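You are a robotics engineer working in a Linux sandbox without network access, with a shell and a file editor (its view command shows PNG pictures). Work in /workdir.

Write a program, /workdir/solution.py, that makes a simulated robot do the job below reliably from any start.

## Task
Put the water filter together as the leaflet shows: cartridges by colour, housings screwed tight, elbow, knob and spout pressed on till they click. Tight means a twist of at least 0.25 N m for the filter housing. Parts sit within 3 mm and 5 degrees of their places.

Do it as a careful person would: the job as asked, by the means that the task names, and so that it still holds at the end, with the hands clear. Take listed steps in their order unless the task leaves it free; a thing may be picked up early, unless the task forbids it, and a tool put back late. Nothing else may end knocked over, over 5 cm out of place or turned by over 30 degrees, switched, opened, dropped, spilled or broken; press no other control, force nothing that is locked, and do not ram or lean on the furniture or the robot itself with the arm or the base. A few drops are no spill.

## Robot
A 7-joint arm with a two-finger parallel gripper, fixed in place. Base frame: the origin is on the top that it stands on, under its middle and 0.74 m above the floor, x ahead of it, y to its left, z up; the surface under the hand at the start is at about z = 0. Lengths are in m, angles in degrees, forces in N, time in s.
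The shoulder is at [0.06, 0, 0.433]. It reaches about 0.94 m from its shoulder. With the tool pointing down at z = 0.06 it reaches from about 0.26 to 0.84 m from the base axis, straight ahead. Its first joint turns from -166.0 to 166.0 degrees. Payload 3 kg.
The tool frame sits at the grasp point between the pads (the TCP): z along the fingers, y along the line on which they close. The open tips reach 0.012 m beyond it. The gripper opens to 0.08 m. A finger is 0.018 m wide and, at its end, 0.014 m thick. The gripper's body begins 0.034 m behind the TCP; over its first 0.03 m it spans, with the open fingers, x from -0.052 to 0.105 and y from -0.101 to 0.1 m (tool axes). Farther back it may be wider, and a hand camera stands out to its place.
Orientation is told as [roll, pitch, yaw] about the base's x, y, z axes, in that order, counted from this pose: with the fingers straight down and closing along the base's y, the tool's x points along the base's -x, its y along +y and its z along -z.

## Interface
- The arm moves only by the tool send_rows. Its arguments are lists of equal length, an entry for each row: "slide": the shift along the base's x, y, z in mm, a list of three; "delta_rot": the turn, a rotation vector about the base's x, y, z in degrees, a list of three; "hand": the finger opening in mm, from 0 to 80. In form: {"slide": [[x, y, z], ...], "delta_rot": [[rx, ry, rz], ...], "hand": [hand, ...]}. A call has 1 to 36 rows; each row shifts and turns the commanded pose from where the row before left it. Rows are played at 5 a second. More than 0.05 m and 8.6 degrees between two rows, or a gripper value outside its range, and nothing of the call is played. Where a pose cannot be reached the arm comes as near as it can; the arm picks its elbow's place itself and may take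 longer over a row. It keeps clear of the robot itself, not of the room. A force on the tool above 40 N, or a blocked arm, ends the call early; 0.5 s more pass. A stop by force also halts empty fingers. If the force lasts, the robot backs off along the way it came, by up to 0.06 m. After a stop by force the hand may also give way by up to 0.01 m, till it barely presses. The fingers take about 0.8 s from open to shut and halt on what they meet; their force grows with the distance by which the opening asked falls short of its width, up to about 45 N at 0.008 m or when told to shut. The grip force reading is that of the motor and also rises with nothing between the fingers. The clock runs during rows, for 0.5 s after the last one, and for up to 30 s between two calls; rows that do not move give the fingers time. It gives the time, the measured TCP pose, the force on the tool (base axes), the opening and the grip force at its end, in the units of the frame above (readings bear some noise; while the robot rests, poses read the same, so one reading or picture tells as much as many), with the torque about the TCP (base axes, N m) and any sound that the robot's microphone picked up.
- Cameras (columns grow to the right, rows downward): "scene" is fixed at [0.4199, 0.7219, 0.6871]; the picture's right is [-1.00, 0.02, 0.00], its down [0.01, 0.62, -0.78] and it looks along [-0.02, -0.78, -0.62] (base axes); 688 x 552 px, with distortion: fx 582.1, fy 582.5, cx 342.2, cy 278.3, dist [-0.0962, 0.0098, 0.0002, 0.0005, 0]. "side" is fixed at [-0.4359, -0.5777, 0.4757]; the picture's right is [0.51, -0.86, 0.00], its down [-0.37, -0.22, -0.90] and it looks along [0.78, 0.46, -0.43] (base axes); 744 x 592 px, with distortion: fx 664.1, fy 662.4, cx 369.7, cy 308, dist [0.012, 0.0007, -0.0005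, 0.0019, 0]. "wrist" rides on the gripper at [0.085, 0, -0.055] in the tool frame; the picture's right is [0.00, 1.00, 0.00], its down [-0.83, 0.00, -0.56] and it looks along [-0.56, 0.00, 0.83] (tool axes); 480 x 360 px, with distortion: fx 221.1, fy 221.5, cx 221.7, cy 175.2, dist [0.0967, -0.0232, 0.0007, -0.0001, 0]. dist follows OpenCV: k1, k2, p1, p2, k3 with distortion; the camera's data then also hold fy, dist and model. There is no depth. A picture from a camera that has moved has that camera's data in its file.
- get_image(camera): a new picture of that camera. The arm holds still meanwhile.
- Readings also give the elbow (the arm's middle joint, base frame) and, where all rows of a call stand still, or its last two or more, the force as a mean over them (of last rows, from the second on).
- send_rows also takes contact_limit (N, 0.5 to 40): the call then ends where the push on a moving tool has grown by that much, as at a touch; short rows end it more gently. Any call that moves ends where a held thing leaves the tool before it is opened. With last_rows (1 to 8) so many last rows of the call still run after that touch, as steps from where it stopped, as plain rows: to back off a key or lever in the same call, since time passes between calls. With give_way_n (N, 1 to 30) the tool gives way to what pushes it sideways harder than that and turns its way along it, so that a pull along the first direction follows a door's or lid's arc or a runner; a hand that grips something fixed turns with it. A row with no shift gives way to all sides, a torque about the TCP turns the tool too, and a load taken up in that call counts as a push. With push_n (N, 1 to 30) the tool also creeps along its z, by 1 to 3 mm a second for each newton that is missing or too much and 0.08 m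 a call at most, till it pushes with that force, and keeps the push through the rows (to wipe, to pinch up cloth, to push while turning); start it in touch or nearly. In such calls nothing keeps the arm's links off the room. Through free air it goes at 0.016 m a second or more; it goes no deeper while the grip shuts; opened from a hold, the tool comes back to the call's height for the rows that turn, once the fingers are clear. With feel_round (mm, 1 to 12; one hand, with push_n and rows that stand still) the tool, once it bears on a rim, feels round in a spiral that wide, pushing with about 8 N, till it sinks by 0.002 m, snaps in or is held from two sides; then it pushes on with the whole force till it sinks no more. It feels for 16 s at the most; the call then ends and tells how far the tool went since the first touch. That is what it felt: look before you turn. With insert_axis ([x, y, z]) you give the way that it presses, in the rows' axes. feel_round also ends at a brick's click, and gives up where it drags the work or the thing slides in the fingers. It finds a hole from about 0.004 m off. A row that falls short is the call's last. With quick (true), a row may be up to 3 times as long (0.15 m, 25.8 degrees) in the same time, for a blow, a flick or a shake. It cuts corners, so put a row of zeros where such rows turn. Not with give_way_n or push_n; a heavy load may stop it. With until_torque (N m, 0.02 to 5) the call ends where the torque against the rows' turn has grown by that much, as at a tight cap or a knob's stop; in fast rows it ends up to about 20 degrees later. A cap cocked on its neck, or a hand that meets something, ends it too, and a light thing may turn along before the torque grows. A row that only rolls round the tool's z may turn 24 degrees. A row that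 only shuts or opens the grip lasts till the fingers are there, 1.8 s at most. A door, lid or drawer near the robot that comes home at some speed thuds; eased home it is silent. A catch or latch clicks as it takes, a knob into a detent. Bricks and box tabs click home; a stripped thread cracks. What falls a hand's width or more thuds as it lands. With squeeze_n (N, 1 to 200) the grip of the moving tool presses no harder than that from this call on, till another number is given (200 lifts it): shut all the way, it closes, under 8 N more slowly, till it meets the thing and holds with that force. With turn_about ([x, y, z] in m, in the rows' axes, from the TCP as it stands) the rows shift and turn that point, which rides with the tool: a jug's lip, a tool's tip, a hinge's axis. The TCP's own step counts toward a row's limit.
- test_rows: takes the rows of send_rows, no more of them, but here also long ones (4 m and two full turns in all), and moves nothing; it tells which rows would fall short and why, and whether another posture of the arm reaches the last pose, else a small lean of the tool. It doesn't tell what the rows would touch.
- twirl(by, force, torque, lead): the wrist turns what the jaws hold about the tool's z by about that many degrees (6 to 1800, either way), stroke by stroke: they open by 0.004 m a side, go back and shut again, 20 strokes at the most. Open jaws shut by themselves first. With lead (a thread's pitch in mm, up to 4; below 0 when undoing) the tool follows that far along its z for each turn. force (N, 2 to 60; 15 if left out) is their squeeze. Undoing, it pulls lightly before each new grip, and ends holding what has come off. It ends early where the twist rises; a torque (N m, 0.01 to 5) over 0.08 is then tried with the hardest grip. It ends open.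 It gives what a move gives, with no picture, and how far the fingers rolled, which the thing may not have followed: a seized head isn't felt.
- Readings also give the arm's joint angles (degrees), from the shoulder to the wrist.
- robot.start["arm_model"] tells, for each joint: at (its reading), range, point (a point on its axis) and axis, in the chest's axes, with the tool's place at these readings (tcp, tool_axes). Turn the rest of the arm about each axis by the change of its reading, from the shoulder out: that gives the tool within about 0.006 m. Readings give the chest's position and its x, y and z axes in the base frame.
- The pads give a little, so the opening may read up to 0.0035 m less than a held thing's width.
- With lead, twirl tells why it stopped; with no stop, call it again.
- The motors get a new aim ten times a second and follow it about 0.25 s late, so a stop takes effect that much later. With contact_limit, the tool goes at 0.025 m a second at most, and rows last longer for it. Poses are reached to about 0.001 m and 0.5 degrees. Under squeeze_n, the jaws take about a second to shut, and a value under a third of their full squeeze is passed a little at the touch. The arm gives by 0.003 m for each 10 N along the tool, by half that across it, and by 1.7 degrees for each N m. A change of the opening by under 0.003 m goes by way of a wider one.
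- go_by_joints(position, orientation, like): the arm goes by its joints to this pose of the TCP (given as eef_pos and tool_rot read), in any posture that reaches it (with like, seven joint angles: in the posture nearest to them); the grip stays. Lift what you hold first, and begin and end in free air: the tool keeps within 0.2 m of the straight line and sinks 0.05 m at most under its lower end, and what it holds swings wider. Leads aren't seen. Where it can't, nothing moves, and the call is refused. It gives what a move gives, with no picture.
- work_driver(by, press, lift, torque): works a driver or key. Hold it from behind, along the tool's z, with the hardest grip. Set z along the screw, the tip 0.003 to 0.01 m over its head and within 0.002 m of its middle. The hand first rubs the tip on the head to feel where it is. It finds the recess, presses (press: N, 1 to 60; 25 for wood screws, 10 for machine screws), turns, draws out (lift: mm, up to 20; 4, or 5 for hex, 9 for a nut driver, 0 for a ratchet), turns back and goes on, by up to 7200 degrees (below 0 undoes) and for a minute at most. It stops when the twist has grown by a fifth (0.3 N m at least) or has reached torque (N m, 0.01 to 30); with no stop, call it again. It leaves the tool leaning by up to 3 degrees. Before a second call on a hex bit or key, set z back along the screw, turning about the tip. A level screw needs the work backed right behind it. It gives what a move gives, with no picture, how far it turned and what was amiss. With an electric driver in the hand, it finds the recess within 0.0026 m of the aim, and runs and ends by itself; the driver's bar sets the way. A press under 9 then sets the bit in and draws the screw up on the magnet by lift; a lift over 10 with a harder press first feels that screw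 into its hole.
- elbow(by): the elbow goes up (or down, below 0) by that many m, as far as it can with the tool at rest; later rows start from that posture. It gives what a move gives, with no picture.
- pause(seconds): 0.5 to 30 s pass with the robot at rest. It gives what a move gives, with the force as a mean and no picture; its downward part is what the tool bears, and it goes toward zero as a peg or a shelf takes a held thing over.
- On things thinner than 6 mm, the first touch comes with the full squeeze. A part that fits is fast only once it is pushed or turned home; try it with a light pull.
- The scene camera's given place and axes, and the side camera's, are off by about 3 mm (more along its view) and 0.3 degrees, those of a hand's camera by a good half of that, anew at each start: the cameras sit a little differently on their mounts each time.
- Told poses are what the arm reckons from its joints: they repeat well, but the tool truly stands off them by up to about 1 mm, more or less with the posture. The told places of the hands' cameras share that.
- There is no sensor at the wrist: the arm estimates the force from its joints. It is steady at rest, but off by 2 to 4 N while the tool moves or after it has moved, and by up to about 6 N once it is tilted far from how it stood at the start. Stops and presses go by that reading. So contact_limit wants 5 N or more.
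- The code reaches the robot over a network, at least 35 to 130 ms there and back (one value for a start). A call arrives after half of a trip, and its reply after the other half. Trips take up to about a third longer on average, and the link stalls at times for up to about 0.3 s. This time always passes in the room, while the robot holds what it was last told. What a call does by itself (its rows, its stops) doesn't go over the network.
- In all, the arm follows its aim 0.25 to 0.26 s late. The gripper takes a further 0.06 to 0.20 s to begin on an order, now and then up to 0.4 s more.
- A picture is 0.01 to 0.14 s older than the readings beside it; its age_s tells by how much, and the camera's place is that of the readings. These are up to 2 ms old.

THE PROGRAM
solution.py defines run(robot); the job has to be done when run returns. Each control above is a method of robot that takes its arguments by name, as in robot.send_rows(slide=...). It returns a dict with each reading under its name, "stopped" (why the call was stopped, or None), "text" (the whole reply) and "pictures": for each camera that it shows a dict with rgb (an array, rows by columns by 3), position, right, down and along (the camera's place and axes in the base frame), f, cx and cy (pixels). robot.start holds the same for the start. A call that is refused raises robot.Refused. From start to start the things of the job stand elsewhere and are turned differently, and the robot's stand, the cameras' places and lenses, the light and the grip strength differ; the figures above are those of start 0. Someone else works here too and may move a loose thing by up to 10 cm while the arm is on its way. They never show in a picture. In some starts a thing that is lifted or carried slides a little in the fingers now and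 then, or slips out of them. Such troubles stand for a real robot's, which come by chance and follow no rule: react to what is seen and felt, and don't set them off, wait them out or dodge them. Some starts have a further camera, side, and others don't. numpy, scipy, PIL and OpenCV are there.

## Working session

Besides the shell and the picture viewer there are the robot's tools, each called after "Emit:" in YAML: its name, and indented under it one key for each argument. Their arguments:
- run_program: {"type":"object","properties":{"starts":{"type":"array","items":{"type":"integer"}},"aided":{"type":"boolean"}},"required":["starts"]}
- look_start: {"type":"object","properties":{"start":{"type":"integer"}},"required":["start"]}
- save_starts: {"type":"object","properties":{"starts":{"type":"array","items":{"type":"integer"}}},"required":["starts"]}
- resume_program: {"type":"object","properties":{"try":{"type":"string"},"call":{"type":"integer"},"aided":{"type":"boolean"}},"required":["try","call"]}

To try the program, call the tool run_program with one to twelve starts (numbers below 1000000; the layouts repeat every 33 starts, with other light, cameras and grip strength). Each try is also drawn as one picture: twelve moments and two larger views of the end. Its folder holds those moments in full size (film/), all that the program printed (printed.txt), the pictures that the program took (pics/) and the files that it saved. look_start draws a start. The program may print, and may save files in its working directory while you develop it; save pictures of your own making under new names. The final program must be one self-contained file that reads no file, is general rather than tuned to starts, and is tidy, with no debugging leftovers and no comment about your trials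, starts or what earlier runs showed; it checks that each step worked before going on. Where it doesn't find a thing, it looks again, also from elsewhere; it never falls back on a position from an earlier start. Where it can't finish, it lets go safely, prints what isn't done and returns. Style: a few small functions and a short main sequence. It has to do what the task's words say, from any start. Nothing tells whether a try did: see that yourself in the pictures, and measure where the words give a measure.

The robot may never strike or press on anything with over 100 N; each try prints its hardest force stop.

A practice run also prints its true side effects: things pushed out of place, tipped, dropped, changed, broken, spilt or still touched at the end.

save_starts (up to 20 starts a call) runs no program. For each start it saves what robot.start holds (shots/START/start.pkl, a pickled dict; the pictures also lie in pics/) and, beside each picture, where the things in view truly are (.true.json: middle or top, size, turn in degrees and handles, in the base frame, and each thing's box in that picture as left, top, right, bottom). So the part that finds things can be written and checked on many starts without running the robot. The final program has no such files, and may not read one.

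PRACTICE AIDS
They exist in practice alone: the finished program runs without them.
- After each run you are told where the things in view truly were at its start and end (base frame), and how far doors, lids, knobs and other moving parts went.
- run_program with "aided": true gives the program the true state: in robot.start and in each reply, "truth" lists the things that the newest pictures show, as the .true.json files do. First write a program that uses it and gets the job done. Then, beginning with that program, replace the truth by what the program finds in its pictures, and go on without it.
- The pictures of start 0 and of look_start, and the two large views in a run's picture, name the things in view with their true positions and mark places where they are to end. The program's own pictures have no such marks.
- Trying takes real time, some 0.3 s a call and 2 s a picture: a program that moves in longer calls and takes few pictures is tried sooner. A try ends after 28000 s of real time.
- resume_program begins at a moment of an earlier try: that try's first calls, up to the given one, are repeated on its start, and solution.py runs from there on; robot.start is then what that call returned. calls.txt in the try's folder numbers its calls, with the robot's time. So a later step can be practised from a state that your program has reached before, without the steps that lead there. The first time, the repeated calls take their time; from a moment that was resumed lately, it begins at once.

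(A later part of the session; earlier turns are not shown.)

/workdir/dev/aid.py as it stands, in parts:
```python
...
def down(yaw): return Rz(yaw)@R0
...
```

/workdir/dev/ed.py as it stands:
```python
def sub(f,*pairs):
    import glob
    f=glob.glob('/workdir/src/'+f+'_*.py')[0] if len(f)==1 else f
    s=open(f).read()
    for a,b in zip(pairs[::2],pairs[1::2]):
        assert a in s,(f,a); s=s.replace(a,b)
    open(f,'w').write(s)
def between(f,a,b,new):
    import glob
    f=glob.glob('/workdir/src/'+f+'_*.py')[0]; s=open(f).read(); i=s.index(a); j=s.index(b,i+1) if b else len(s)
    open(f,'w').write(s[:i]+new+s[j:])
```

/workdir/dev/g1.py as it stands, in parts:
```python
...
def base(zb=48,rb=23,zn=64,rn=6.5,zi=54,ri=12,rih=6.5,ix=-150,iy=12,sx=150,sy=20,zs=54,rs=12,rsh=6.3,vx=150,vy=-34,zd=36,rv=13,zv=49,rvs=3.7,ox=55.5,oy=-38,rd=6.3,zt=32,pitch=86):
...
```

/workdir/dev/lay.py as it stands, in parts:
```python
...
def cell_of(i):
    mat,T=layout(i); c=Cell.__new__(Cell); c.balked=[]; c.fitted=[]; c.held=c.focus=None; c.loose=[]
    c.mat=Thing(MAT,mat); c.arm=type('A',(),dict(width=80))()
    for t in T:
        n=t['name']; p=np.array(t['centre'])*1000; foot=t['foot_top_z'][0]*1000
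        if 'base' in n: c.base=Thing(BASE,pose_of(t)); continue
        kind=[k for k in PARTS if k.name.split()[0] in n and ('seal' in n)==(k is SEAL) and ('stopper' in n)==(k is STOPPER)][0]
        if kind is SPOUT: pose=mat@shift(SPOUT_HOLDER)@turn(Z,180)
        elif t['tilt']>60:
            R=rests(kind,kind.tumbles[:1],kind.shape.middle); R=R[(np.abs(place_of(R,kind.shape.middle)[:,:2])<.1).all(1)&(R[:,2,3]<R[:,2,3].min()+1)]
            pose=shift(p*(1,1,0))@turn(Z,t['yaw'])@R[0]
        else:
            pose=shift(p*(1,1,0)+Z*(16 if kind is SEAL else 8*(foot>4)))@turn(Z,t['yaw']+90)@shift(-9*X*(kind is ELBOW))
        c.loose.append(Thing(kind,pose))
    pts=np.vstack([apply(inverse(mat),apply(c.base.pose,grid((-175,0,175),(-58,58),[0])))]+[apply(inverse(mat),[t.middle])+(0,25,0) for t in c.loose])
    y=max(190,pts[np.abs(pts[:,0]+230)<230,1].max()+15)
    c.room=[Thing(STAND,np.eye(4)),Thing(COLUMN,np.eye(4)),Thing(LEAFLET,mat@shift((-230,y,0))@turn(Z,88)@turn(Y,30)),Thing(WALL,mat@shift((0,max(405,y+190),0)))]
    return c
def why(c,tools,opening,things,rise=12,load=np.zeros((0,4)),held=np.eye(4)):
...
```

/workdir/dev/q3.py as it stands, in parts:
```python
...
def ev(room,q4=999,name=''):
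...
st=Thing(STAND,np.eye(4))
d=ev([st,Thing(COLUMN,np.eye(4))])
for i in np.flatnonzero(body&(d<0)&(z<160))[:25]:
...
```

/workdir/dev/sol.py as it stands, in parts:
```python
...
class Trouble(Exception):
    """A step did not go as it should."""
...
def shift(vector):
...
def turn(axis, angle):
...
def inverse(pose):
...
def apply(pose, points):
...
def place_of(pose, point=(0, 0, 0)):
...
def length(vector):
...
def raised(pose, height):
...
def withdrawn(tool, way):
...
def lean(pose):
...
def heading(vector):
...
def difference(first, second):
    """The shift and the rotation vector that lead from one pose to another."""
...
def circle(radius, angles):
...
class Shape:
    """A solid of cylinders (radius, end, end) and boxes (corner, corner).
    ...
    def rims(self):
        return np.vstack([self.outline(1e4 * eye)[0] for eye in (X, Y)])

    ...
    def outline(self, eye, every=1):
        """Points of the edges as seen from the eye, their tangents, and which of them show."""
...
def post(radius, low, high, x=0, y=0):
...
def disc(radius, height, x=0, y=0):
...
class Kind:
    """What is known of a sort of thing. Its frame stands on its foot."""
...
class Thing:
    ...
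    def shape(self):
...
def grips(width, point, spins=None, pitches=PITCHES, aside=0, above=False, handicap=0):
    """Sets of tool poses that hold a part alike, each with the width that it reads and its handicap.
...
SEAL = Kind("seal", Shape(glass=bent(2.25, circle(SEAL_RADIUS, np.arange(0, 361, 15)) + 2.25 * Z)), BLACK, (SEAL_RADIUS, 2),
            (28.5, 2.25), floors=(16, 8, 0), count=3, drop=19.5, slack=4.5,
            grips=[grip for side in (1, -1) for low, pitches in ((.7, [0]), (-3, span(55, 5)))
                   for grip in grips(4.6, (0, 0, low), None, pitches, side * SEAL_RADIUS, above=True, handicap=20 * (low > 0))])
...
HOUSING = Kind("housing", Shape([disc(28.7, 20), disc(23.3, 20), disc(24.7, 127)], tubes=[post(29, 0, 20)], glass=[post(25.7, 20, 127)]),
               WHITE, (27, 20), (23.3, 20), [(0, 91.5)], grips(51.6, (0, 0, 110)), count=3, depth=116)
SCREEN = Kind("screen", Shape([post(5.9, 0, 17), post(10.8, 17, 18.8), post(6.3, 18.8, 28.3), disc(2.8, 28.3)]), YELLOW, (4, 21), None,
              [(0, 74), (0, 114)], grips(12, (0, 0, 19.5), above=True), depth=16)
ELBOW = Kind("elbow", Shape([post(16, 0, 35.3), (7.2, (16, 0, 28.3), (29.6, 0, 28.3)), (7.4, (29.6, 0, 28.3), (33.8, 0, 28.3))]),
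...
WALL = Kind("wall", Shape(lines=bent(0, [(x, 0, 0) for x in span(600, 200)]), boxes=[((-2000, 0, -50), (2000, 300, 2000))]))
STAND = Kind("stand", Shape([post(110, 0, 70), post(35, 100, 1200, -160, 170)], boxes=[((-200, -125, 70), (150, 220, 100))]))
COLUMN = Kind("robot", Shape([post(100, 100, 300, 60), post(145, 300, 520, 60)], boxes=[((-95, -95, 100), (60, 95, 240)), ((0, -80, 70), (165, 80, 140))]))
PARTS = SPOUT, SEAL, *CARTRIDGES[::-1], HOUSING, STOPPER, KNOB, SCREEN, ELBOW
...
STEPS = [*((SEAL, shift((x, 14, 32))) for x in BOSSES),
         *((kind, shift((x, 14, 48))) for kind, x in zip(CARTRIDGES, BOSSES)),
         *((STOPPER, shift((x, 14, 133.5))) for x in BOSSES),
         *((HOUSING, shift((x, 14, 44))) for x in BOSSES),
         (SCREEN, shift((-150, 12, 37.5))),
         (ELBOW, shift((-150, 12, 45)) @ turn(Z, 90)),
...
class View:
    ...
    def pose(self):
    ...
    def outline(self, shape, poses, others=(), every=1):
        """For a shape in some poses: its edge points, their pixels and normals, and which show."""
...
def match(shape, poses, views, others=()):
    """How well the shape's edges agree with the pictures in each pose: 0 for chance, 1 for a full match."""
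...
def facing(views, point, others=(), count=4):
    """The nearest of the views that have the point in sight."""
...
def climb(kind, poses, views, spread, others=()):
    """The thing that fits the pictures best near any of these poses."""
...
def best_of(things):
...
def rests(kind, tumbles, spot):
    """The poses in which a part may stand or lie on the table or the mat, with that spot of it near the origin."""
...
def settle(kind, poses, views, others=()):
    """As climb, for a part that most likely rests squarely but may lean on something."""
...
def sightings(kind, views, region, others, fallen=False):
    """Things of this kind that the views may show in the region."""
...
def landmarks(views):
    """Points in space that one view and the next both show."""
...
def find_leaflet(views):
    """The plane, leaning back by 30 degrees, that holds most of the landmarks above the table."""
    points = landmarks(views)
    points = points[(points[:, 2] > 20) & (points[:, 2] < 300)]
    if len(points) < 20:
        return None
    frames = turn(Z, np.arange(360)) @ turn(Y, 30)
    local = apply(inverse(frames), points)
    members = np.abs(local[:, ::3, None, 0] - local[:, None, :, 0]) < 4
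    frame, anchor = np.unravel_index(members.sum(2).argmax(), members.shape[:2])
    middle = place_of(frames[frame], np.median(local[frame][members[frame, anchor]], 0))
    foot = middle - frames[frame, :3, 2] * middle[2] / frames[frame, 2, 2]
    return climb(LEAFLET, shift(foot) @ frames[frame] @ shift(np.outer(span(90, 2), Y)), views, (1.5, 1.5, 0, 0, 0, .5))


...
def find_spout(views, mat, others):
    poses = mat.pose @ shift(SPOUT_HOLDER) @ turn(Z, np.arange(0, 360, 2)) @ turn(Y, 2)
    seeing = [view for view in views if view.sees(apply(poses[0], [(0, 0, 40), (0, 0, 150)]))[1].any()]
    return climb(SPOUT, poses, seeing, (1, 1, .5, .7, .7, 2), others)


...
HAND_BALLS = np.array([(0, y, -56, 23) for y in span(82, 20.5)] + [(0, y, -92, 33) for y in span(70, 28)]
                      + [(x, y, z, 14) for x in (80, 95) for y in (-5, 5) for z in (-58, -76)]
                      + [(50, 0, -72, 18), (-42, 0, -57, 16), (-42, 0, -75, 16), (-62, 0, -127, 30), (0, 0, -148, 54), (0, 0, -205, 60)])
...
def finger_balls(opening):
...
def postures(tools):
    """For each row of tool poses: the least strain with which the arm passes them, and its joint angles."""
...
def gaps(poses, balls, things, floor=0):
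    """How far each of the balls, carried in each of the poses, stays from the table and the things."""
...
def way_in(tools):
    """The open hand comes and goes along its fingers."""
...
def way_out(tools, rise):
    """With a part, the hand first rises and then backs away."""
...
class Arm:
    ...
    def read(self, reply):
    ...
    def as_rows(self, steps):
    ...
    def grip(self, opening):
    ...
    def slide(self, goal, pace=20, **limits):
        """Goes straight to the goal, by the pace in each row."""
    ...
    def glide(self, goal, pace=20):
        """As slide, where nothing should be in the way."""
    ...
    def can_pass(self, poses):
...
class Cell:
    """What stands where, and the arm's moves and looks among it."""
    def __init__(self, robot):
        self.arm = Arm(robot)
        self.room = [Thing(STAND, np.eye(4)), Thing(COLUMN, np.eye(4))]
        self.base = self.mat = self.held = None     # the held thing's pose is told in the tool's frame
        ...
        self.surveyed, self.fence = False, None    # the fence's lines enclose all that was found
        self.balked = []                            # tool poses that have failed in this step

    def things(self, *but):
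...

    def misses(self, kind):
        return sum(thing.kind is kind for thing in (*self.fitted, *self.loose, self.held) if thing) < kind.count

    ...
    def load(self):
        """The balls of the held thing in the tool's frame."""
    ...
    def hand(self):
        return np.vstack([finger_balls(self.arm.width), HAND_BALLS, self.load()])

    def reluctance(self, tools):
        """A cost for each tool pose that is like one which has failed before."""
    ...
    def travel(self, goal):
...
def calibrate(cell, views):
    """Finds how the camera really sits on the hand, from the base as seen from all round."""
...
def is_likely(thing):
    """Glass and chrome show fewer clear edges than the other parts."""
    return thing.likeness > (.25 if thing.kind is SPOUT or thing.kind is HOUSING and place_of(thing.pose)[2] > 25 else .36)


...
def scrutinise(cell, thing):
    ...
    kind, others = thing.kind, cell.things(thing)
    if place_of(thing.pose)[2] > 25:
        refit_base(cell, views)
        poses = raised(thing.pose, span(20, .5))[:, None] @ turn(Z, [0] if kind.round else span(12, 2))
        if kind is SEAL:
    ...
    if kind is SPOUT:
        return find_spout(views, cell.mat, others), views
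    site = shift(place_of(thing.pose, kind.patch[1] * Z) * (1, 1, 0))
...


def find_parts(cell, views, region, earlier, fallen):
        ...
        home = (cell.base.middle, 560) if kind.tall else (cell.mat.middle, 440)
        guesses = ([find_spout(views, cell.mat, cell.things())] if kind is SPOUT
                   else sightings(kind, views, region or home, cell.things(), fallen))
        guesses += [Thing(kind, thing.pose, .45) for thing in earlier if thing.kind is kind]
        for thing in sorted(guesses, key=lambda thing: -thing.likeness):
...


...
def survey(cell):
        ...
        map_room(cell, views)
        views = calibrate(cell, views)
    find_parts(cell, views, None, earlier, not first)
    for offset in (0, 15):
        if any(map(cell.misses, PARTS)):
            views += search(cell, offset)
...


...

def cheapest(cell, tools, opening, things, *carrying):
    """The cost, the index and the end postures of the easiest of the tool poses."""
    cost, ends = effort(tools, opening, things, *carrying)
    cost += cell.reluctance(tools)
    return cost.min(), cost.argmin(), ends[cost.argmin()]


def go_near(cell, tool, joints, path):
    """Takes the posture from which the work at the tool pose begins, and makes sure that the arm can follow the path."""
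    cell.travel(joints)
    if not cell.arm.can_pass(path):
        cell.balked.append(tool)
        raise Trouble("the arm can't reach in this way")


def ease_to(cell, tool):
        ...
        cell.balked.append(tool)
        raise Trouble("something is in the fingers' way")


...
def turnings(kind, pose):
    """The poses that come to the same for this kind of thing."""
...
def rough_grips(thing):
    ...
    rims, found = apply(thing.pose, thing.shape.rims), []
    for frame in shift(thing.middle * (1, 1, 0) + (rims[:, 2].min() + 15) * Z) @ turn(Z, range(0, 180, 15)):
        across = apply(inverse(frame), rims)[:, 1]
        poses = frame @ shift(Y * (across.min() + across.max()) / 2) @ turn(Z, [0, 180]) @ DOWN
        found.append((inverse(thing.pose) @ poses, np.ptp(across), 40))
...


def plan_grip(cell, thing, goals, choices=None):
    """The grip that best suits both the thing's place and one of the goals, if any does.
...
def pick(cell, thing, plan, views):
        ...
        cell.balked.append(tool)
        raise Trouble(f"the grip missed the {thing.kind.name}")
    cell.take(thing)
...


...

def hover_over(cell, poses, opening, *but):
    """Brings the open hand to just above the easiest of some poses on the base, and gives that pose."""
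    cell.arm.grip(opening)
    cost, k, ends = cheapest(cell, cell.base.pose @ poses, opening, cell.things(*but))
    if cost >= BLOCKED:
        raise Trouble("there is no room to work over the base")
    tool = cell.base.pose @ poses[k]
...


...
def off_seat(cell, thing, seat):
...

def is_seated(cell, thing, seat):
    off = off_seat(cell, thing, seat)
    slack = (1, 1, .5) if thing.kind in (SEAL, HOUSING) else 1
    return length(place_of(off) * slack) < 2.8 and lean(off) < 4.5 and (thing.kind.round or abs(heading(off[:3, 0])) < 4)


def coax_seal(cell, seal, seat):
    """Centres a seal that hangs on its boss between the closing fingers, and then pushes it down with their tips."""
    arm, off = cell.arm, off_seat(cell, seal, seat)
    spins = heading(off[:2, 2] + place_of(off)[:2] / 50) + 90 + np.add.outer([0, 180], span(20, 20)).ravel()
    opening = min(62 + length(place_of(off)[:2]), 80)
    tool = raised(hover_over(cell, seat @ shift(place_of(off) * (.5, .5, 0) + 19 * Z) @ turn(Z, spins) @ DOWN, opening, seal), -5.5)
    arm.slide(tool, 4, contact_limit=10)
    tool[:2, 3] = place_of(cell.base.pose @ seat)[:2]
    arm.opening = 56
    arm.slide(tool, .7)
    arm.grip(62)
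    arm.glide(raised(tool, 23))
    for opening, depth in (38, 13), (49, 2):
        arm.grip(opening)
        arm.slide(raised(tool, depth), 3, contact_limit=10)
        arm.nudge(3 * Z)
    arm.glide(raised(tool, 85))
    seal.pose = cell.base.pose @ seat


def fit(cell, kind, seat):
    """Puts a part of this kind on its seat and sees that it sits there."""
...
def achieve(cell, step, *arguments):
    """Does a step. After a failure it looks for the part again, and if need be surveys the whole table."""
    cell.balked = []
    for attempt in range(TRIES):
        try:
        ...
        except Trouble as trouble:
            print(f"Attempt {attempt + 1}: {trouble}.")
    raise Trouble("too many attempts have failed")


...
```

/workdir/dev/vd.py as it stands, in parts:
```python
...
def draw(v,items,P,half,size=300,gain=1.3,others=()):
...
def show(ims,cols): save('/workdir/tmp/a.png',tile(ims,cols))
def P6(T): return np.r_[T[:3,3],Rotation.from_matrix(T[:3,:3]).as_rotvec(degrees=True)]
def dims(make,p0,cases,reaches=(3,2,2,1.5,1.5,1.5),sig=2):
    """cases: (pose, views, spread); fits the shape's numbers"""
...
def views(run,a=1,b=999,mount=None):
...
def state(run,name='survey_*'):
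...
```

View /workdir/tmp/a.png

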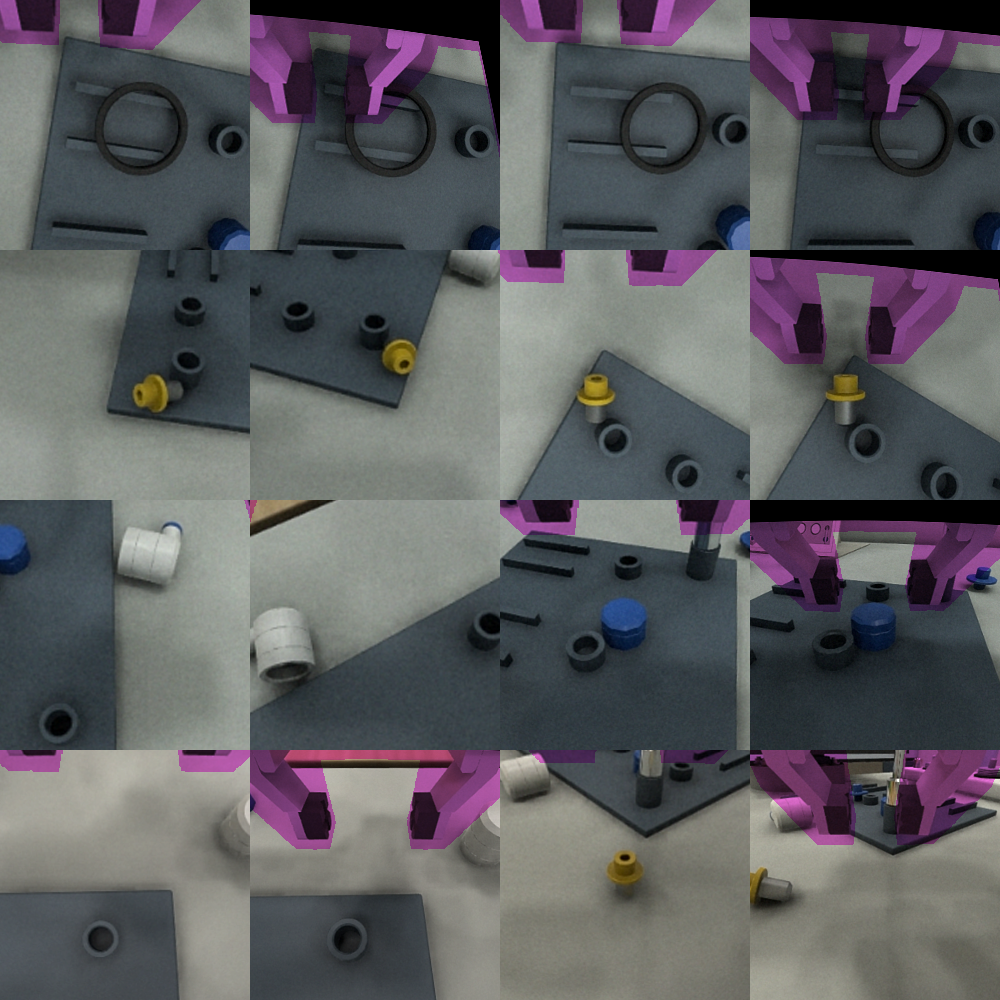

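```bash
cd /workdir/dev && cat > tl.py <<'E'
"""timeline of one thing: tl.py run name x y"""
import sys,glob,pickle,numpy as np
run=sys.argv[1]
D=[(int(f[-7:-4]),pickle.load(open(f,'rb'))['truth']) for f in sorted(glob.glob(f'/workdir/runs/{run}/w_*.pkl'))]
for spec in sys.argv[2:]:
    name,*xy=spec.split(','); last=None; ln=0; print(spec,end=': ')
    for n,T in D:
        for t in T or ():
            p=np.array(t['centre'])*1000
            if name in t['name'] and (not xy or np.hypot(*(p[:2]-np.array(xy,float)))<90):
                s=np.r_[p,t['tilt'],t['yaw']]
                if last is None or np.abs(s-last).max()>2.5: print(f'[{ln}..{n}]',*s.round().astype(int),end=' | '); last=s
                ln=n
    print()
E
python3 tl.py 021_start76 seal,350,-160 screen elbow spout knob; cd ..; sed -n '/view 68$/,/view 75$/p' runs/021_start76/log.txt | grep -v "refit\|^ *[0-9.]*  *base" | cut -c1-150 | tail -22
```

```text
seal,350,-160: [0..1] 326 -159 18 0 -91 | [73..74] 329 -170 18 0 -98 | [82..83] 329 -185 16 11 -103 | 
screen: [0..1] 113 -294 22 0 62 | [73..74] 121 -307 18 71 92 | [82..83] 137 -307 18 71 85 | [93..94] 137 -307 18 71 91 | [108..109] 155 -332 10 71 91 | [119..120] 485 -228 88 13 36 | [120..121] 458 -177 44 14 36 | [121..122] 461 -180 14 0 32 | [125..126] 285 301 146 5 19 | [126..127] 269 307 78 5 19 | [127..128] 269 309 52 0 19 | 
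elbow: [0..1] 209 -323 24 16 2 | [73..74] 270 -342 14 90 164 | [140..141] 483 -221 101 15 110 | [141..142] 450 -178 54 14 110 | [142..143] 448 -177 18 0 94 | [145..146] 428 -242 18 0 96 | [155..156] 267 297 163 1 -70 | [156..157] 279 312 95 2 -69 | [157..158] 279 314 87 2 -69 | [162..163] 276 312 82 1 -69 | [163..164] 277 311 63 0 -70 | 
spout: [0..1] 340 -250 102 3 179 | [73..74] 364 -253 102 2 151 | [82..83] 321 -259 102 2 -136 | [93..94] 315 -272 103 0 -112 | [119..120] 312 -271 102 2 -112 | [167..168] 317 -265 103 2 -120 | [168..169] 319 -262 103 2 -129 | 
knob: 
 404.6 >> is_seated  <seal 323.8 169.7 34.0 lean 0.0 yaw -7.8 L0.00> 0.0 14.0 32.0 lean 0.0 yaw 0.0 -> True (0s)
 404.6 >> is_seated  <seal 323.8 169.7 34.0 lean 0.0 yaw -7.8 L0.00> 0.0 14.0 32.0 lean 0.0 yaw 0.0 -> True (0s)
 404.6 >> fit  seal 0.0 14.0 32.0 lean 0.0 yaw 0.0 ->  (7s)
 404.6    TRUE lter base 310 165 32 sing seal 293 250 34 sing seal 323 169 34 e stopper 416 167 12
 406.9 #278 go_b dq 1 | p 412.3 34.8 134.1 r 1 -10 -160 F 1 2 1 w 79.9
 408.6 #279 go_b dq 0 | p 389.9 -136.5 121.3 r -0 -18 -160 F 2 0 1 w 79.9
 408.6 #280 view 72
 410.3 #281 go_b dq 1 | p 457.4 -219.3 248.5 r 12 -23 -169 F -0 2 0 w 79.9
 412.3 #282 go_b dq 3 | p 325.5 -241.5 292.1 r 3 -2 100 F 1 -1 1 w 79.9
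 413.7 #283 go_b dq 4 | p 340.3 -238.1 184.2 r 0 -4 100 F -0 0 1 w 79.9
 413.7 #284 view 73
 413.7 >> scrutinise  <seal 326.8 -159.7 16.0 lean 0.0 yaw -1.6 L0.69> -> <seal 326.7 -159.6 16.0 lean 0.0 yaw -0.2 L0.60>  (1s)
 413.7 >> is_seated  <seal 326.7 -159.6 16.0 lean 0.0 yaw -0.2 L0.69> 86.0 14.0 32.0 lean 0.0 yaw 0.0 -> False (0s)
 413.7 >> plan_grip  <seal 326.7 -159.6 16.0 lean 0.0 yaw -0.2 L0.69>  -> -2.7 26.2 12.4 lean 40.0 yaw 10.0 4.60 -1.7 30.8 -11.7 137.6 -11.7 50.0 -13.
 417.7 #285 send 0.0 0.0 0.0 n1 | p 340.1 -238.1 184.1 r 0 -4 100 F -0 1 1 w 15.8
 419.6 #286 go_b dq 2 | p 384.7 -271.9 374.4 r 1 -3 101 F -0 -1 0 w 15.8
 421.2 #287 go_b dq 4 | p 339.7 -208.8 590.3 r 3 -2 103 F -0 -2 -2 w 15.8
 423.6 #288 go_b dq 3 | p 434.6 -199.0 341.0 r 20 7 55 F -0 -0 1 w 15.8
 426.0 #289 go_b dq 0 | p 377.9 -123.8 92.9 r 0 40 10 F -2 -0 -0 w 15.8
 426.0 #291 view 74
 427.4 #292 send -37.9 -6.9 -45.2 n3 | p 340.2 -131.3 48.0 r 0 40 10 F 0 0 -1 w 15.8
 427.4 #293 view 75
```

```bash
cd /workdir/dev && python3 - <<'E'
import re
s=open('q3.py').read()
i=s.index('d=ev([st')
open('q3.py','w').write(s[:i]+'''
for r1,r2,m in((90,140,10),(92,145,10),(88,140,12)):
    col=Kind('r',Shape([post(r1,100,300,60),post(r2,300,520,60)],boxes=[((-95,-95,100),(60,95,240)),((-200,-125-m,70-m),(150+m,220+m,100+m))]))
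    ev([st,Thing(col,np.eye(4))],name=str((r1,r2,m)))
''')
E
python3 q3.py; cat > q1.py <<'E'
from vd import *
print(len(landmarks(views('021_start98',1,17))))
cases=[];ims=[]
for run,ns,P in(('019_start60',(55,58),(331,-124,0)),('021_start76',(98,99),(137,-307,0)),('021_start80',(76,79),None),('021_start82',(34,35),(270,-153,0))):
    V=views(run,*ns)
    if P is None: P=[np.array(t['centre'])*1000*(1,1,0) for t in V[0].truth if 'screen' in t['name']][0]
    t=settle(SCREEN,shift(P)@rests(SCREEN,[(0,74)],15*Z),V); print(run,P6(t.pose),t.likeness,match(t.shape,t.pose[None],V))
    ims+=[draw(v,[(t.shape,t.pose)],t.middle,25,250,1.3) for v in V[-2:]]
    cases.append((t.pose,V,(2,2,1,3,3,5)))
show(ims,4)
mk=lambda a,b,c,d,e,f:Shape([post(a,0,d),post(b,d,e),post(c,e,f),disc(2.8,f)])
dims(mk,dict(a=5.9,b=10.8,c=6.3,d=17,e=18.8,f=28.3),cases)
E
python3 q1.py
```

```text
(90, 140, 10) 0 177 [-20.   -4.8   0.   10.   10.   20.   30.   40. ] unsafe 0.02
(90, 140, 10) 80 164 [-110.   -17.4  -10.     0.     0.    10.    20.    40. ] unsafe 0.10
(90, 140, 10) 160 126 [-40. -15. -10. -10.   0.  10.  30.  70.] unsafe 0.18
(92, 145, 10) 0 177 [-10.   0.   0.  10.  10.  20.  30.  40.] unsafe 0.02
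(92, 145, 10) 80 164 [-110.   -17.4  -10.     0.     0.    10.    20.    40. ] unsafe 0.09
(92, 145, 10) 160 126 [-30. -15. -10. -10.   0.  10.  40.  70.] unsafe 0.17
(88, 140, 12) 0 177 [-20.   -4.8   0.   10.   20.   20.   30.   40. ] unsafe 0.02
(88, 140, 12) 80 164 [-100.   -17.4  -10.   -10.     0.    10.    30.    50. ] unsafe 0.15
(88, 140, 12) 160 126 [-40. -15. -10. -10.   0.  10.  30.  70.] unsafe 0.18
1224
019_start60 [ 326.57 -137.67    5.7   -43.94   64.48   58.31] 0.3845791605666791 [0.38]
021_start76 [ 147.79 -301.07   10.75   83.11   25.64 -127.67] 0.5986761025473883 [0.62]
021_start80 [ 451.46 -147.41    5.7    74.1    44.94  -98.34] 0.4536418105782731 [0.47]
021_start82 [ 258.1  -160.69   13.7   -22.22   71.63   29.48] 0.30560138166212425 [0.31]
{'a': 5.3, 'b': 10.5, 'c': 6.4, 'd': 14.5, 'e': 17.6, 'f': 26.2} res 0.31 1128
```

View /workdir/tmp/a.png

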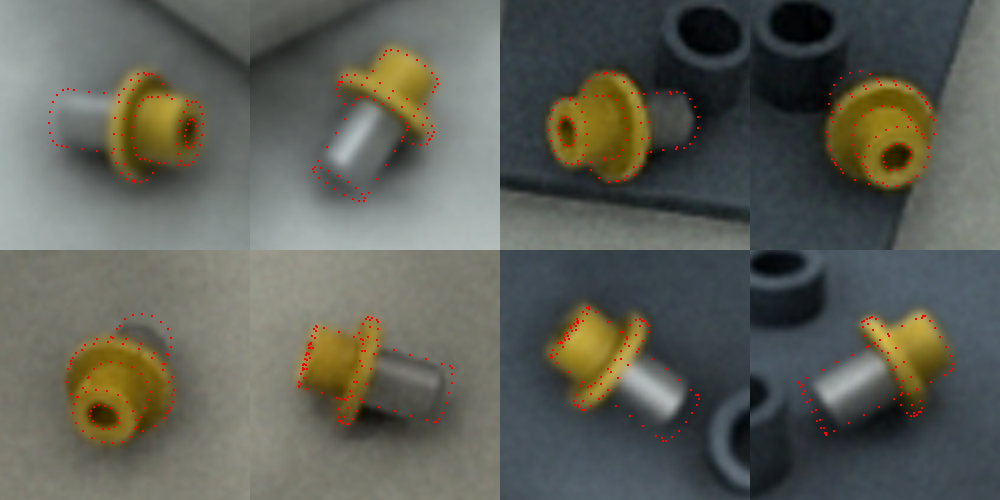

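```bash
cd /workdir/dev && python3 - <<'E'
from ed import *
sub('b','Shape([post(5.9, 0, 17), post(10.8, 17, 18.8), post(6.3, 18.8, 28.3), disc(2.8, 28.3)])','Shape([post(10.6, 16.6, 19.4), post(6.4, 19.4, 28.2), disc(2.8, 28.2)], tubes=[post(5.1, 0, 16.6)], lines=[post(0, 0, 0)][:0])'.replace(', lines=[post(0, 0, 0)][:0]',''),
'[(0, 74), (0, 114)], grips(12, (0, 0, 19.5)','[(0, 71), (0, 114)], grips(12, (0, 0, 20)',
'Shape([post(100, 100, 300, 60), post(145, 300, 520, 60)], boxes=[((-95, -95, 100), (60, 95, 240)), ((0, -80, 70), (165, 80, 140))])',
'Shape([post(92, 100, 300, 60), post(145, 300, 520, 60)], boxes=[((-95, -95, 100), (60, 95, 240))])',
'boxes=[((-200, -125, 70), (150, 220, 100))]','boxes=[((-210, -133, 62), (159, 228, 109))]')
sub('d','''    members = np.abs(local[:, ::3, None, 0] - local[:, None, :, 0]) < 4
    frame, anchor = np.unravel_index(members.sum(2).argmax(), members.shape[:2])
    middle = place_of(frames[frame], np.median(local[frame][members[frame, anchor]], 0))
''','''    counts = np.array([(np.abs(depths[::5, None] - depths) < 4).sum(1) for depths in local[..., 0]])
    frame, anchor = np.unravel_index(counts.argmax(), counts.shape)
    members = np.abs(local[frame, :, 0] - local[frame, 5 * anchor, 0]) < 4
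    middle = place_of(frames[frame], np.median(local[frame, members], 0))
''')
E
sed -i '/^mk=/d;/^dims/d;/landmarks/d' q1.py; cat >> q1.py <<'E'
for run,ns,P in(('019_start60',(46,47),(308,-177,0)),('021_start80',(69,70),(475,-104,0))):
    V=views(run,*ns); t=settle(SCREEN,shift(P)@rests(SCREEN,[UPRIGHT],15*Z),V); print(run,P6(t.pose),t.likeness)
print(rests(SCREEN,[UPRIGHT,(0,71),(0,114)],15*Z)[:73:36,2,3])
E
python3 q1.py
```

```text
019_start60 [ 326.56 -137.85    5.61  -43.92   64.49   58.28] 0.46771950047895655 [0.47]
021_start76 [ 149.15 -301.35   13.61   92.73   24.91 -123.06] 0.598756404245184 [0.61]
021_start80 [ 451.06 -147.29    5.61   73.64   45.34  -97.73] 0.4847010865079624 [0.5]
021_start82 [ 258.78 -161.63   13.61  -24.17   71.19   32.08] 0.38484046886660034 [0.38]
019_start60 [ 309.12 -177.48   -1.66    0.      0.     -3.34] 0.5510514517797049
021_start80 [ 474.58 -103.41   -1.66    0.      0.      8.64] 0.6084714205297641
[-1.66  4.62 17.57]
```

```bash
cd /workdir/dev && python3 - <<'E'
from ed import *
sub('b','Shape([post(10.6, 16.6, 19.4), post(6.4, 19.4, 28.2), disc(2.8, 28.2)], tubes=[post(5.1, 0, 16.6)])','Shape([disc(3, 0), post(5.1, 2, 16.6), post(10.6, 16.6, 19.4), post(6.4, 19.4, 28.2), disc(2.8, 28.2)])')
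E
python3 q1.py
python3 - <<'E'
from ed import *
# the space between open fingers counts as hand
sub('g','''        return np.vstack([finger_balls(self.arm.width), HAND_BALLS, self.load()])''','''        """The balls of the hand, of all that its fingers may sweep, and of its load."""
        openings = [self.arm.width] if self.held else np.linspace(0, self.arm.width, 3)
        return np.vstack([*map(finger_balls, openings), HAND_BALLS, self.load()])''',
'''        self.balked = []                            # tool poses that have failed in this step''','''        self.tried, self.balked = [], []            # tool poses of this attempt at a step, and of its failed attempts''',
'''    def misses(self''','''    def is_on_base(self, thing):
        x, y, z = place_of(inverse(self.base.pose), thing.middle)
        return abs(x) < 180 and abs(y) < 63 and z > 30

    def misses(self''')
sub('i','''    cell.travel(joints)
    if not cell.arm.can_pass(path):
        cell.balked.append(tool)
''','''    cell.tried.append(tool)
    cell.travel(joints)
    if not cell.arm.can_pass(path):
''','''        cell.balked.append(tool)
        raise Trouble("something''','''        raise Trouble("something''','''        cell.balked.append(tool)
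        raise Trouble(f"the grip missed''','''        raise Trouble(f"the grip missed''',
'''def cheapest(cell, tools, opening, things, *carrying):''','''def cheapest(cell, tools, opening, things, *carrying, handicap=0):''','cost += cell.reluctance(tools)','cost += cell.reluctance(tools) + handicap',
'''def hover_over(cell, poses, opening, *but):''','''def hover_over(cell, poses, opening, *but, handicap=0):''','''opening, cell.things(*but))
    if cost >= BLOCKED:
        raise Trouble("there is no room''','''opening, cell.things(*but), handicap=handicap)
    if cost >= BLOCKED:
        raise Trouble("there is no room''',
'''    for frame in shift(thing.middle * (1, 1, 0) + (rims[:, 2].min() + 15) * Z) @ turn(Z, range(0, 180, 15)):
        across = apply(inverse(frame), rims)[:, 1]
''','''    middle = place_of(thing.pose, thing.shape.middle * Z)
    for frame in shift((*middle[:2], rims[:, 2].min() + 15)) @ turn(Z, range(0, 180, 15)):
        along, across, _ = apply(inverse(frame), rims).T
        across = across[np.abs(along) < 10]
''')
sub('h','''    if place_of(thing.pose)[2] > 25:
        refit_base''','''    if cell.is_on_base(thing):
        refit_base''','''thing.kind is SPOUT or thing.kind is HOUSING and place_of(thing.pose)[2] > 25 else .36)''','''thing.kind is SPOUT or thing.kind is HOUSING and place_of(thing.pose)[2] > 25 else .35)''',
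'''        guesses = ([find_spout(views, cell.mat, cell.things())] if kind is SPOUT
                   else sightings(kind, views, region or home, cell.things(), fallen))
''','''        guesses = (find_spout(views, cell.mat, cell.things()) if kind is SPOUT
                   else sightings(kind, views, region or home, cell.things(), fallen))
''','return find_spout(views, cell.mat, others), views','return best_of([Thing(kind, thing.pose), *find_spout(views, cell.mat, others)]), views',
'''        views = calibrate(cell, views)
''','''        views = calibrate(cell, views)
    else:
        cell.mat = climb(MAT, cell.mat.pose[None], facing(views, cell.mat.middle), (8, 8, 0, 0, 0, 3), cell.room)
''')
sub('d','return climb(SPOUT, poses, seeing, (1, 1, .5, .7, .7, 2), others)','return [climb(SPOUT, poses, seeing, (1, 1, .5, .7, .7, 2), others)] if seeing else []')
between('j','def is_seated(','def fit(','''def is_seated(cell, thing, seat):
    """The heights of seals and housings show poorly, and a click tells more than a picture."""
    off = off_seat(cell, thing, seat)
    leeway = 2 if thing.kind.clicks else (1, 1, 2) if thing.kind in (SEAL, HOUSING) else 1
    return length(place_of(off) / leeway) < 2.8 and lean(off) < 5 and (thing.kind.round or abs(heading(off[:3, 0])) < 8)


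def coax_seal(cell, seal, seat):
    """Centres a seal that hangs on its boss between the closing fingers, and then pushes its high side down."""
    arm, off = cell.arm, off_seat(cell, seal, seat)
    downhill, spins = heading(off[:2, 2] + place_of(off)[:2] / 50), np.arange(0, 360, 10)
    poses = seat @ shift(place_of(off) * (.5, .5, 0) + 19 * Z) @ turn(Z, downhill + spins) @ DOWN
    opening = min(62 + length(place_of(off)[:2]), 80)
    tool = raised(hover_over(cell, poses, opening, seal, handicap=25 * np.cos(np.radians(spins)) ** 2), -5.5)
    arm.slide(tool, 4, contact_limit=10)
    tool[:2, 3] = place_of(cell.base.pose @ seat)[:2]
    arm.opening = 56
    arm.slide(tool, .7)
    arm.grip(62)
    arm.glide(raised(tool, 85))
    tool = hover_over(cell, seat @ shift(circle(-SEAL_RADIUS, downhill) + 29 * Z) @ turn(Z, spins) @ DOWN, 0, seal)
    arm.slide(raised(tool, -2), 3, contact_limit=8)
    arm.glide(raised(tool, 85))
    seal.pose = cell.base.pose @ seat


''')
sub('j','''    cell.balked = []
    for attempt''','''    cell.tried, cell.balked = [], []
    for attempt''','''            print(f"Attempt {attempt + 1}: {trouble}.")
''','''            print(f"Attempt {attempt + 1}: {trouble}.")
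            cell.tried, cell.balked = [], cell.balked + cell.tried
''')
E
grep -c "coax_seal" ../runs/021*/log.txt; grep -h "is_seated  <seal" ../runs/021*/log.txt | awk '$7>25{printf "%s/%s/%s  ", $7,$9,substr($(NF-1),1,1)}'
```

```text
019_start60 [ 326.28 -137.76    5.61  -43.49   64.68   57.71] 0.4012175732454508 [0.4]
021_start76 [ 149.14 -301.49   13.61   92.88   24.71 -123.26] 0.5714900044097528 [0.59]
021_start80 [ 451.02 -147.26    5.61   73.59   45.39  -97.65] 0.47590794278952125 [0.49]
021_start82 [ 259.24 -161.73   13.61  -24.78   71.04   32.88] 0.35591370472899253 [0.36]
019_start60 [ 308.85 -177.38   -0.1     0.      0.     -9.24] 0.5568238225355295
021_start80 [ 475.08 -104.08   -0.1     0.      0.     12.7 ] 0.5382738125754628
[-0.1   4.62 17.57]
../runs/021_start67/log.txt:2
../runs/021_start68/log.txt:2
../runs/021_start69/log.txt:0
../runs/021_start75/log.txt:3
../runs/021_start76/log.txt:2
../runs/021_start80/log.txt:3
../runs/021_start82/log.txt:0
../runs/021_start98/log.txt:0
35.1/0.0/T  35.1/0.0/T  35.1/0.0/T  35.1/0.0/T  41.1/15.0/F  35.7/0.0/T  35.7/0.0/T  35.7/0.0/T  40.8/10.0/F  33.7/0.0/T  33.7/0.0/T  33.7/0.0/T  34.6/0.0/T  34.6/0.0/T  34.6/0.0/T  34.6/0.0/T  41.8/15.0/F  33.2/0.0/T  33.2/0.0/T  33.2/0.0/T  43.0/20.0/F  34.2/0.0/T  34.2/0.0/T  34.2/0.0/T  43.2/15.0/F  35.9/0.0/T  35.9/0.0/T  35.9/0.0/T  41.2/15.0/F  43.2/15.0/F  43.2/15.0/F  41.2/15.0/F  35.0/0.0/T  35.0/0.0/T  35.0/0.0/T  42.0/15.0/F  35.0/0.0/T  35.0/0.0/T  35.0/0.0/T  40.2/10.0/F  34.0/0.0/T  34.0/0.0/T  34.0/0.0/T  41.4/15.0/F  34.0/0.0/T  34.0/0.0/T  34.0/0.0/T  33.6/0.0/T  33.6/0.0/T  33.6/0.0/T  33.6/0.0/T  39.7/10.0/F  34.4/0.0/T  34.4/0.0/T  34.4/0.0/T  41.1/15.0/F  34.4/0.0/T  34.4/0.0/T  34.4/0.0/T  41.0/15.0/F  34.4/0.0/T  34.4/0.0/T  34.4/0.0/T  
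```

```bash
cd /workdir/dev && python3 - <<'E'
from ed import *
sub('b','Shape([disc(3, 0), post(5.1, 2, 16.6), post(10.6, 16.6, 19.4), post(6.4, 19.4, 28.2), disc(2.8, 28.2)])','Shape([post(10.6, 16.6, 19.4), post(6.4, 19.4, 28.2), disc(2.8, 28.2)], tubes=[post(5.1, 0, 16.6)])')
sub('a','np.vstack([self.outline(1e4 * eye)[0] for eye in (X, Y)])','np.vstack([self.start, *(self.outline(1e4 * eye)[0] for eye in (X, Y))])')
sub('/workdir/dev/vd.py','c.balked=[]','c.balked=[]; c.tried=[]')
E
cat p1.py; cat > q6.py <<'E'
from vd import *
from lay import why
c=state('021_start69'); c.base.pose=shift((209,332,0))@turn(Z,-59)
t=min([t for t in c.loose if t.kind is SEAL],key=lambda t:length(t.middle)); c.loose=[u for u in c.loose if u.kind is not HOUSING]
g=turnings(SEAL,raised(c.base.pose@STEPS[0][1],19.5)); p=plan_grip(c,t,g); print(p and (P6(t.pose@p[0]),p[2]))
for poses,w,h in SEAL.grips:
    ok=why(c,t.pose@poses,w+11,c.things(t))
    if (ok.sum(1)>=4).any() and 180-lean(poses[0])>30: print(round(180-lean(poses[0])),ok[ok.sum(1)>=4].astype(int).tolist())
E
python3 q6.py
```

```text
from lay import *
import time,sol
def fence(c):
    places = [apply(c.base.pose, grid((-175, 175), (-58, 58), [0])), apply(c.mat.pose, MAT.shape.edges[0])]
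    c.fence = ConvexHull(np.vstack(places + [thing.middle for thing in c.loose])[:, :2]).equations
def plan_all(c,only=None):
    fence(c); out=[]; t0=time.process_time()
    def pick(cell,thing,plan,views):
        if not plan: raise Trouble('NOGRIP '+thing.kind.name)
        a=180-lean(thing.pose@plan[0]); c.t=thing; c.g=plan[0]; c.w=plan[1]
        if a>35: out.append('%s@%.0f'%(thing.kind.name[:3],a))
    def set_down(cell,goals):
        t=c.t; k=cheapest(c,goals@c.g,c.w+8,c.things(t),t.kind.depth+12,t.shape.balls,inverse(c.g))[1]
        out.append('moved %s %.0f lean %.0f'%(t.kind.name,length((t.pose-goals[k])[:3,3]),lean(goals[k]))); t.pose=goals[k] if lean(goals[k])>20 else shift(goals[k][:3,3]*(1,1,0))@turn(Z,heading(goals[k][:3,0])); return t
    sol.pick=pick; sol.set_down=set_down; sol.locate=lambda c,t:[]
    way=better_place(c)
    if way is not None:
        out.append(str(P6(inverse(c.base.pose)@way[-1])[[0,1,5]].round())+' %.0fs'%(time.process_time()-t0))
        try:
            for t in in_the_way(c,way): reposition(c,t,[],[Thing(BASE,p) for p in way])
            pick(c,c.base,plan_grip(c,c.base,way[-1:]),[])
        except Trouble as e: out.append(str(e))
        c.base.pose=way[-1]
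    for kind,seat in STEPS:
        T=[t for t in c.loose if t.kind is kind]
        if T:
            t=min(T,key=lambda t:length(t.middle-SHOULDER))
            try:
                if "K" not in os.environ or kind.name in os.environ["K"]: fetch(c,t,[],turnings(kind,raised(c.base.pose@seat,kind.drop)))
            except Trouble as e: out.append(str(e))
            c.loose.remove(t)
        if kind is SEAL:
            n=sum(effort(c.base.pose@seat@shift(19*Z)@turn(Z,a+np.add.outer([0,180],span(20,20)).ravel())@DOWN,64,c.things())[0].min()>=100 for a in range(0,180,15))
            if n: out.append('cx%d'%n)
        c.fitted.append(Thing(kind,seat))
        if kind is HOUSING:
            e=effort(c.base.pose@raised(seat,107)@turn(Z,SPINS)@DOWN,63,c.things())[0]
            if (e>=100).any(): out.append('tw %.0f/%d'%(e.min(),(e>=100).sum()))
    return ' | '.join(out)+' (%.0fs)'%(time.process_time()-t0)
if __name__=='__main__':
    for a in sys.argv[1:]: print(a,plan_all(cell_of(int(a)) if a.isdigit() else state(a)),flush=True)
None
55 [[1, 0, 1, 1, 1], [1, 0, 1, 1, 1], [1, 0, 1, 1, 1]]
50 [[1, 0, 1, 1, 1], [1, 0, 1, 1, 1], [1, 0, 1, 1, 1], [1, 0, 1, 1, 1]]
45 [[1, 0, 1, 1, 1], [1, 0, 1, 1, 1], [1, 0, 1, 1, 1], [1, 0, 1, 1, 1]]
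40 [[1, 0, 1, 1, 1], [1, 0, 1, 1, 1], [1, 0, 1, 1, 1], [1, 0, 1, 1, 1]]
35 [[1, 0, 1, 1, 1], [1, 0, 1, 1, 1], [1, 0, 1, 1, 1], [1, 0, 1, 1, 1], [1, 0, 1, 1, 1]]
35 [[1, 0, 1, 1, 1], [1, 0, 1, 1, 1], [1, 0, 1, 1, 1], [1, 0, 1, 1, 1], [1, 0, 1, 1, 1]]
40 [[1, 0, 1, 1, 1], [1, 0, 1, 1, 1], [1, 0, 1, 1, 1], [1, 0, 1, 1, 1]]
45 [[1, 0, 1, 1, 1], [1, 0, 1, 1, 1], [1, 0, 1, 1, 1], [1, 0, 1, 1, 1]]
50 [[1, 0, 1, 1, 1], [1, 0, 1, 1, 1], [1, 0, 1, 1, 1], [1, 0, 1, 1, 1], [1, 0, 1, 1, 1]]
55 [[1, 0, 1, 1, 1], [1, 0, 1, 1, 1], [1, 0, 1, 1, 1], [1, 0, 1, 1, 1]]
55 [[1, 0, 1, 1, 1], [1, 0, 1, 1, 1], [1, 0, 1, 1, 1], [1, 0, 1, 1, 1]]
50 [[1, 0, 1, 1, 1], [1, 0, 1, 1, 1], [1, 0, 1, 1, 1], [1, 0, 1, 1, 1], [1, 0, 1, 1, 1]]
45 [[1, 0, 1, 1, 1], [1, 0, 1, 1, 1], [1, 0, 1, 1, 1], [1, 0, 1, 1, 1]]
40 [[1, 0, 1, 1, 1], [1, 0, 1, 1, 1], [1, 0, 1, 1, 1], [1, 0, 1, 1, 1]]
35 [[1, 0, 1, 1, 1], [1, 0, 1, 1, 1], [1, 0, 1, 1, 1], [1, 0, 1, 1, 1], [1, 0, 1, 1, 1]]
35 [[1, 0, 1, 1, 1], [1, 0, 1, 1, 1], [1, 0, 1, 1, 1], [1, 0, 1, 1, 1], [1, 0, 1, 1, 1]]
40 [[1, 0, 1, 1, 1], [1, 0, 1, 1, 1], [1, 0, 1, 1, 1], [1, 0, 1, 1, 1]]
45 [[1, 0, 1, 1, 1], [1, 0, 1, 1, 1], [1, 0, 1, 1, 1], [0, 1, 1, 1, 1], [1, 0, 1, 1, 1]]
50 [[1, 0, 1, 1, 1], [1, 0, 1, 1, 1], [1, 0, 1, 1, 1], [1, 0, 1, 1, 1]]
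55 [[1, 0, 1, 1, 1], [1, 0, 1, 1, 1], [1, 0, 1, 1, 1]]
```

```bash
cd /workdir/dev && cat > q6.py <<'E'
from vd import *
c=state('021_start69'); c.base.pose=shift((209,332,0))@turn(Z,-59)
t=min([t for t in c.loose if t.kind is SEAL],key=lambda t:length(t.middle)); c.loose=[u for u in c.loose if u.kind is not HOUSING]
th=c.things(t)
for poses,w,h in SEAL.grips:
    T=t.pose@poses; T=T[(gaps(way_in(T),finger_balls(w+11),th).min((1,2))>.3)&(T[:,0,2]<-.6)]
    for A in T:
        way=np.concatenate([way_in(A),way_out(A,12)]); G=np.array([gaps(way,HAND_BALLS,[u],-100).min(0) for u in th]); i,b=np.unravel_index(G.argmin(),G.shape)
        if G.min()>-9: print(round(180-lean(A)),place_of(A).round(),round(heading(A[:3,1])-90),[(th[i].kind.name,round(G[i].min()),HAND_BALLS[G[i].argmin()].tolist()) for i in np.flatnonzero(G.min(1)<3)])
E
python3 q6.py; cat > x3.py <<'E'
cell=S.Cell(R); arm=cell.arm
home=shift((380,0,300))@turn(Y,180+20)
cell.travel(postures(home[None,None])[1][0,0])
out=[]
for side in (1,-1):
  for yaw in (-30,-20,-10,0,10,20,30,160,180,200):
    for pitch in (range(35,66,5) if yaw<100 else range(-10,-41,-5)):
        rise=9.3*(np.cos(np.radians(pitch))+abs(np.sin(np.radians(pitch))))
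        T=shift((175,-2,13+rise))@turn(Z,yaw)@shift((0,side*26.25,0))@withdrawn(turn(Y,180+pitch),3)
        P=[withdrawn(raised(T,100),150),withdrawn(T,85),withdrawn(T,40),T,raised(T,12),withdrawn(raised(T,12),70)]
        steps=[difference(a,c) for a,c in zip([arm.tool,*P],P)]
        try: t=robot.test_rows(**arm.as_rows(steps))['text']
        except robot.Refused as e: t='refused '+str(e)
        out.append((side,yaw,pitch,np.array(P),t))
pickle.dump(out,open('tests.pkl','wb'))
E
python3 mk.py dev x3.py
```

```text
45 [184.  24.  28.] -10 [('robot', -6, [95.0, -5.0, -58.0, 14.0]), ('spout', 0, [0.0, 0.0, -205.0, 60.0])]
50 [180.  25.  28.] 0 [('robot', -1, [95.0, -5.0, -58.0, 14.0]), ('mat', 0, [-42.0, 0.0, -57.0, 16.0]), ('seal', -3, [-42.0, 0.0, -57.0, 16.0])]
50 [175.  25.  28.] 10 [('robot', -5, [95.0, -5.0, -58.0, 14.0]), ('mat', 2, [-42.0, 0.0, -57.0, 16.0])]
55 [175.  25.  28.] 10 [('mat', -4, [-42.0, 0.0, -57.0, 16.0]), ('seal', 1, [-42.0, 0.0, -57.0, 16.0])]
55 [171.  24.  28.] 20 [('robot', 0, [95.0, 5.0, -58.0, 14.0])]
55 [171.  24.  28.] -160 [('mat', -2, [80.0, 5.0, -58.0, 14.0])]
50 [171.  24.  28.] -160 [('stand', 0, [0.0, -82.0, -56.0, 23.0]), ('mat', -1, [80.0, 5.0, -58.0, 14.0])]
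45 [171.  24.  28.] -160 [('stand', -3, [0.0, -82.0, -56.0, 23.0]), ('mat', 0, [80.0, 5.0, -58.0, 14.0])]
40 [170.  24.  28.] -160 [('stand', -7, [0.0, -82.0, -56.0, 23.0])]
45 [185. -27.  28.] 10 [('robot', -4, [95.0, 5.0, -58.0, 14.0])]
50 [185. -27.  28.] 10 [('mat', 1, [-42.0, 0.0, -57.0, 16.0]), ('spout', -3, [0.0, 0.0, -205.0, 60.0]), ('seal', 0, [-42.0, 0.0, -57.0, 16.0])]
55 [185. -27.  28.] 10 [('mat', -6, [-42.0, 0.0, -57.0, 16.0]), ('spout', -6, [0.0, 0.0, -205.0, 60.0]), ('seal', 0, [-62.0, 0.0, -127.0, 30.0]), ('seal', -5, [-42.0, 0.0, -57.0, 16.0])]
```

Emit:
run_program:
  starts: [3]
  aided: true

```text
start 3: the program ran to its end; ended at 18 s after 141 calls; force stops 0; side effects: none; picture: runs/022_start3/film.png
truly, at the start (base frame, m): filter base middle [0.24, 0.243, 0.032], turned -89.0 degrees; housing seal middle [0.175, -0.002, 0.018], turned -90.0 degrees; white sediment cartridge middle [0.25, 0.499, 0.048], turned 147.0 degrees; cartridge stopper middle [0.411, 0.119, 0.012], turned 91.0 degrees; housing seal middle [0.265, -0.002, 0.018], turned -90.0 degrees; black carbon cartridge middle [0.388, 0.412, 0.048], turned 43.0 degrees; cartridge stopper middle [0.447, -0.091, 0.012], turned 74.0 degrees; housing seal middle [0.355, -0.002, 0.018], turned -90.0 degrees; orange ceramic cartridge middle [-0.006, 0.397, 0.048], turned 15.0 degrees; cartridge stopper middle [0.349, 0.15, 0.012], turned -27.0 degrees; inlet screen middle [-0.007, -0.159, 0.014], turned 91.0 degrees; filter housing middle [0.126, 0.626, 0.065], turned -105.0 degrees; filter housing middle [0.152, 0.47, 0.065], turned -91.0 degrees; filter housing middle [0.416, 0.536, 0.065], turned -46.0 degrees; inlet elbow middle [0.262, -0.148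, 0.026], turned 147.0 degrees; swan neck spout middle [0.37, -0.092, 0.102], turned 180.0 degrees
truly, at the end (base frame, m): filter base middle [0.24, 0.243, 0.032], turned -89.0 degrees; housing seal middle [0.175, -0.002, 0.018], turned -90.0 degrees; white sediment cartridge middle [0.25, 0.499, 0.048], turned 147.0 degrees; cartridge stopper middle [0.411, 0.119, 0.012], turned 91.0 degrees; housing seal middle [0.265, -0.002, 0.018], turned -90.0 degrees; black carbon cartridge middle [0.388, 0.412, 0.048], turned 43.0 degrees; cartridge stopper middle [0.447, -0.091, 0.012], turned 74.0 degrees; housing seal middle [0.355, -0.002, 0.018], turned -90.0 degrees; orange ceramic cartridge middle [-0.006, 0.397, 0.048], turned 15.0 degrees; cartridge stopper middle [0.349, 0.15, 0.012], turned -27.0 degrees; inlet screen middle [-0.007, -0.159, 0.014], turned 91.0 degrees; filter housing middle [0.126, 0.626, 0.065], turned -105.0 degrees; filter housing middle [0.152, 0.47, 0.065], turned -91.0 degrees; filter housing middle [0.416, 0.536, 0.065], turned -46.0 degrees; inlet elbow middle [0.262, -0.148, 0.026], turned 147.0 degrees; swan neck spout middle [0.37, -0.092, 0.102], turned 180.0 degrees
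```

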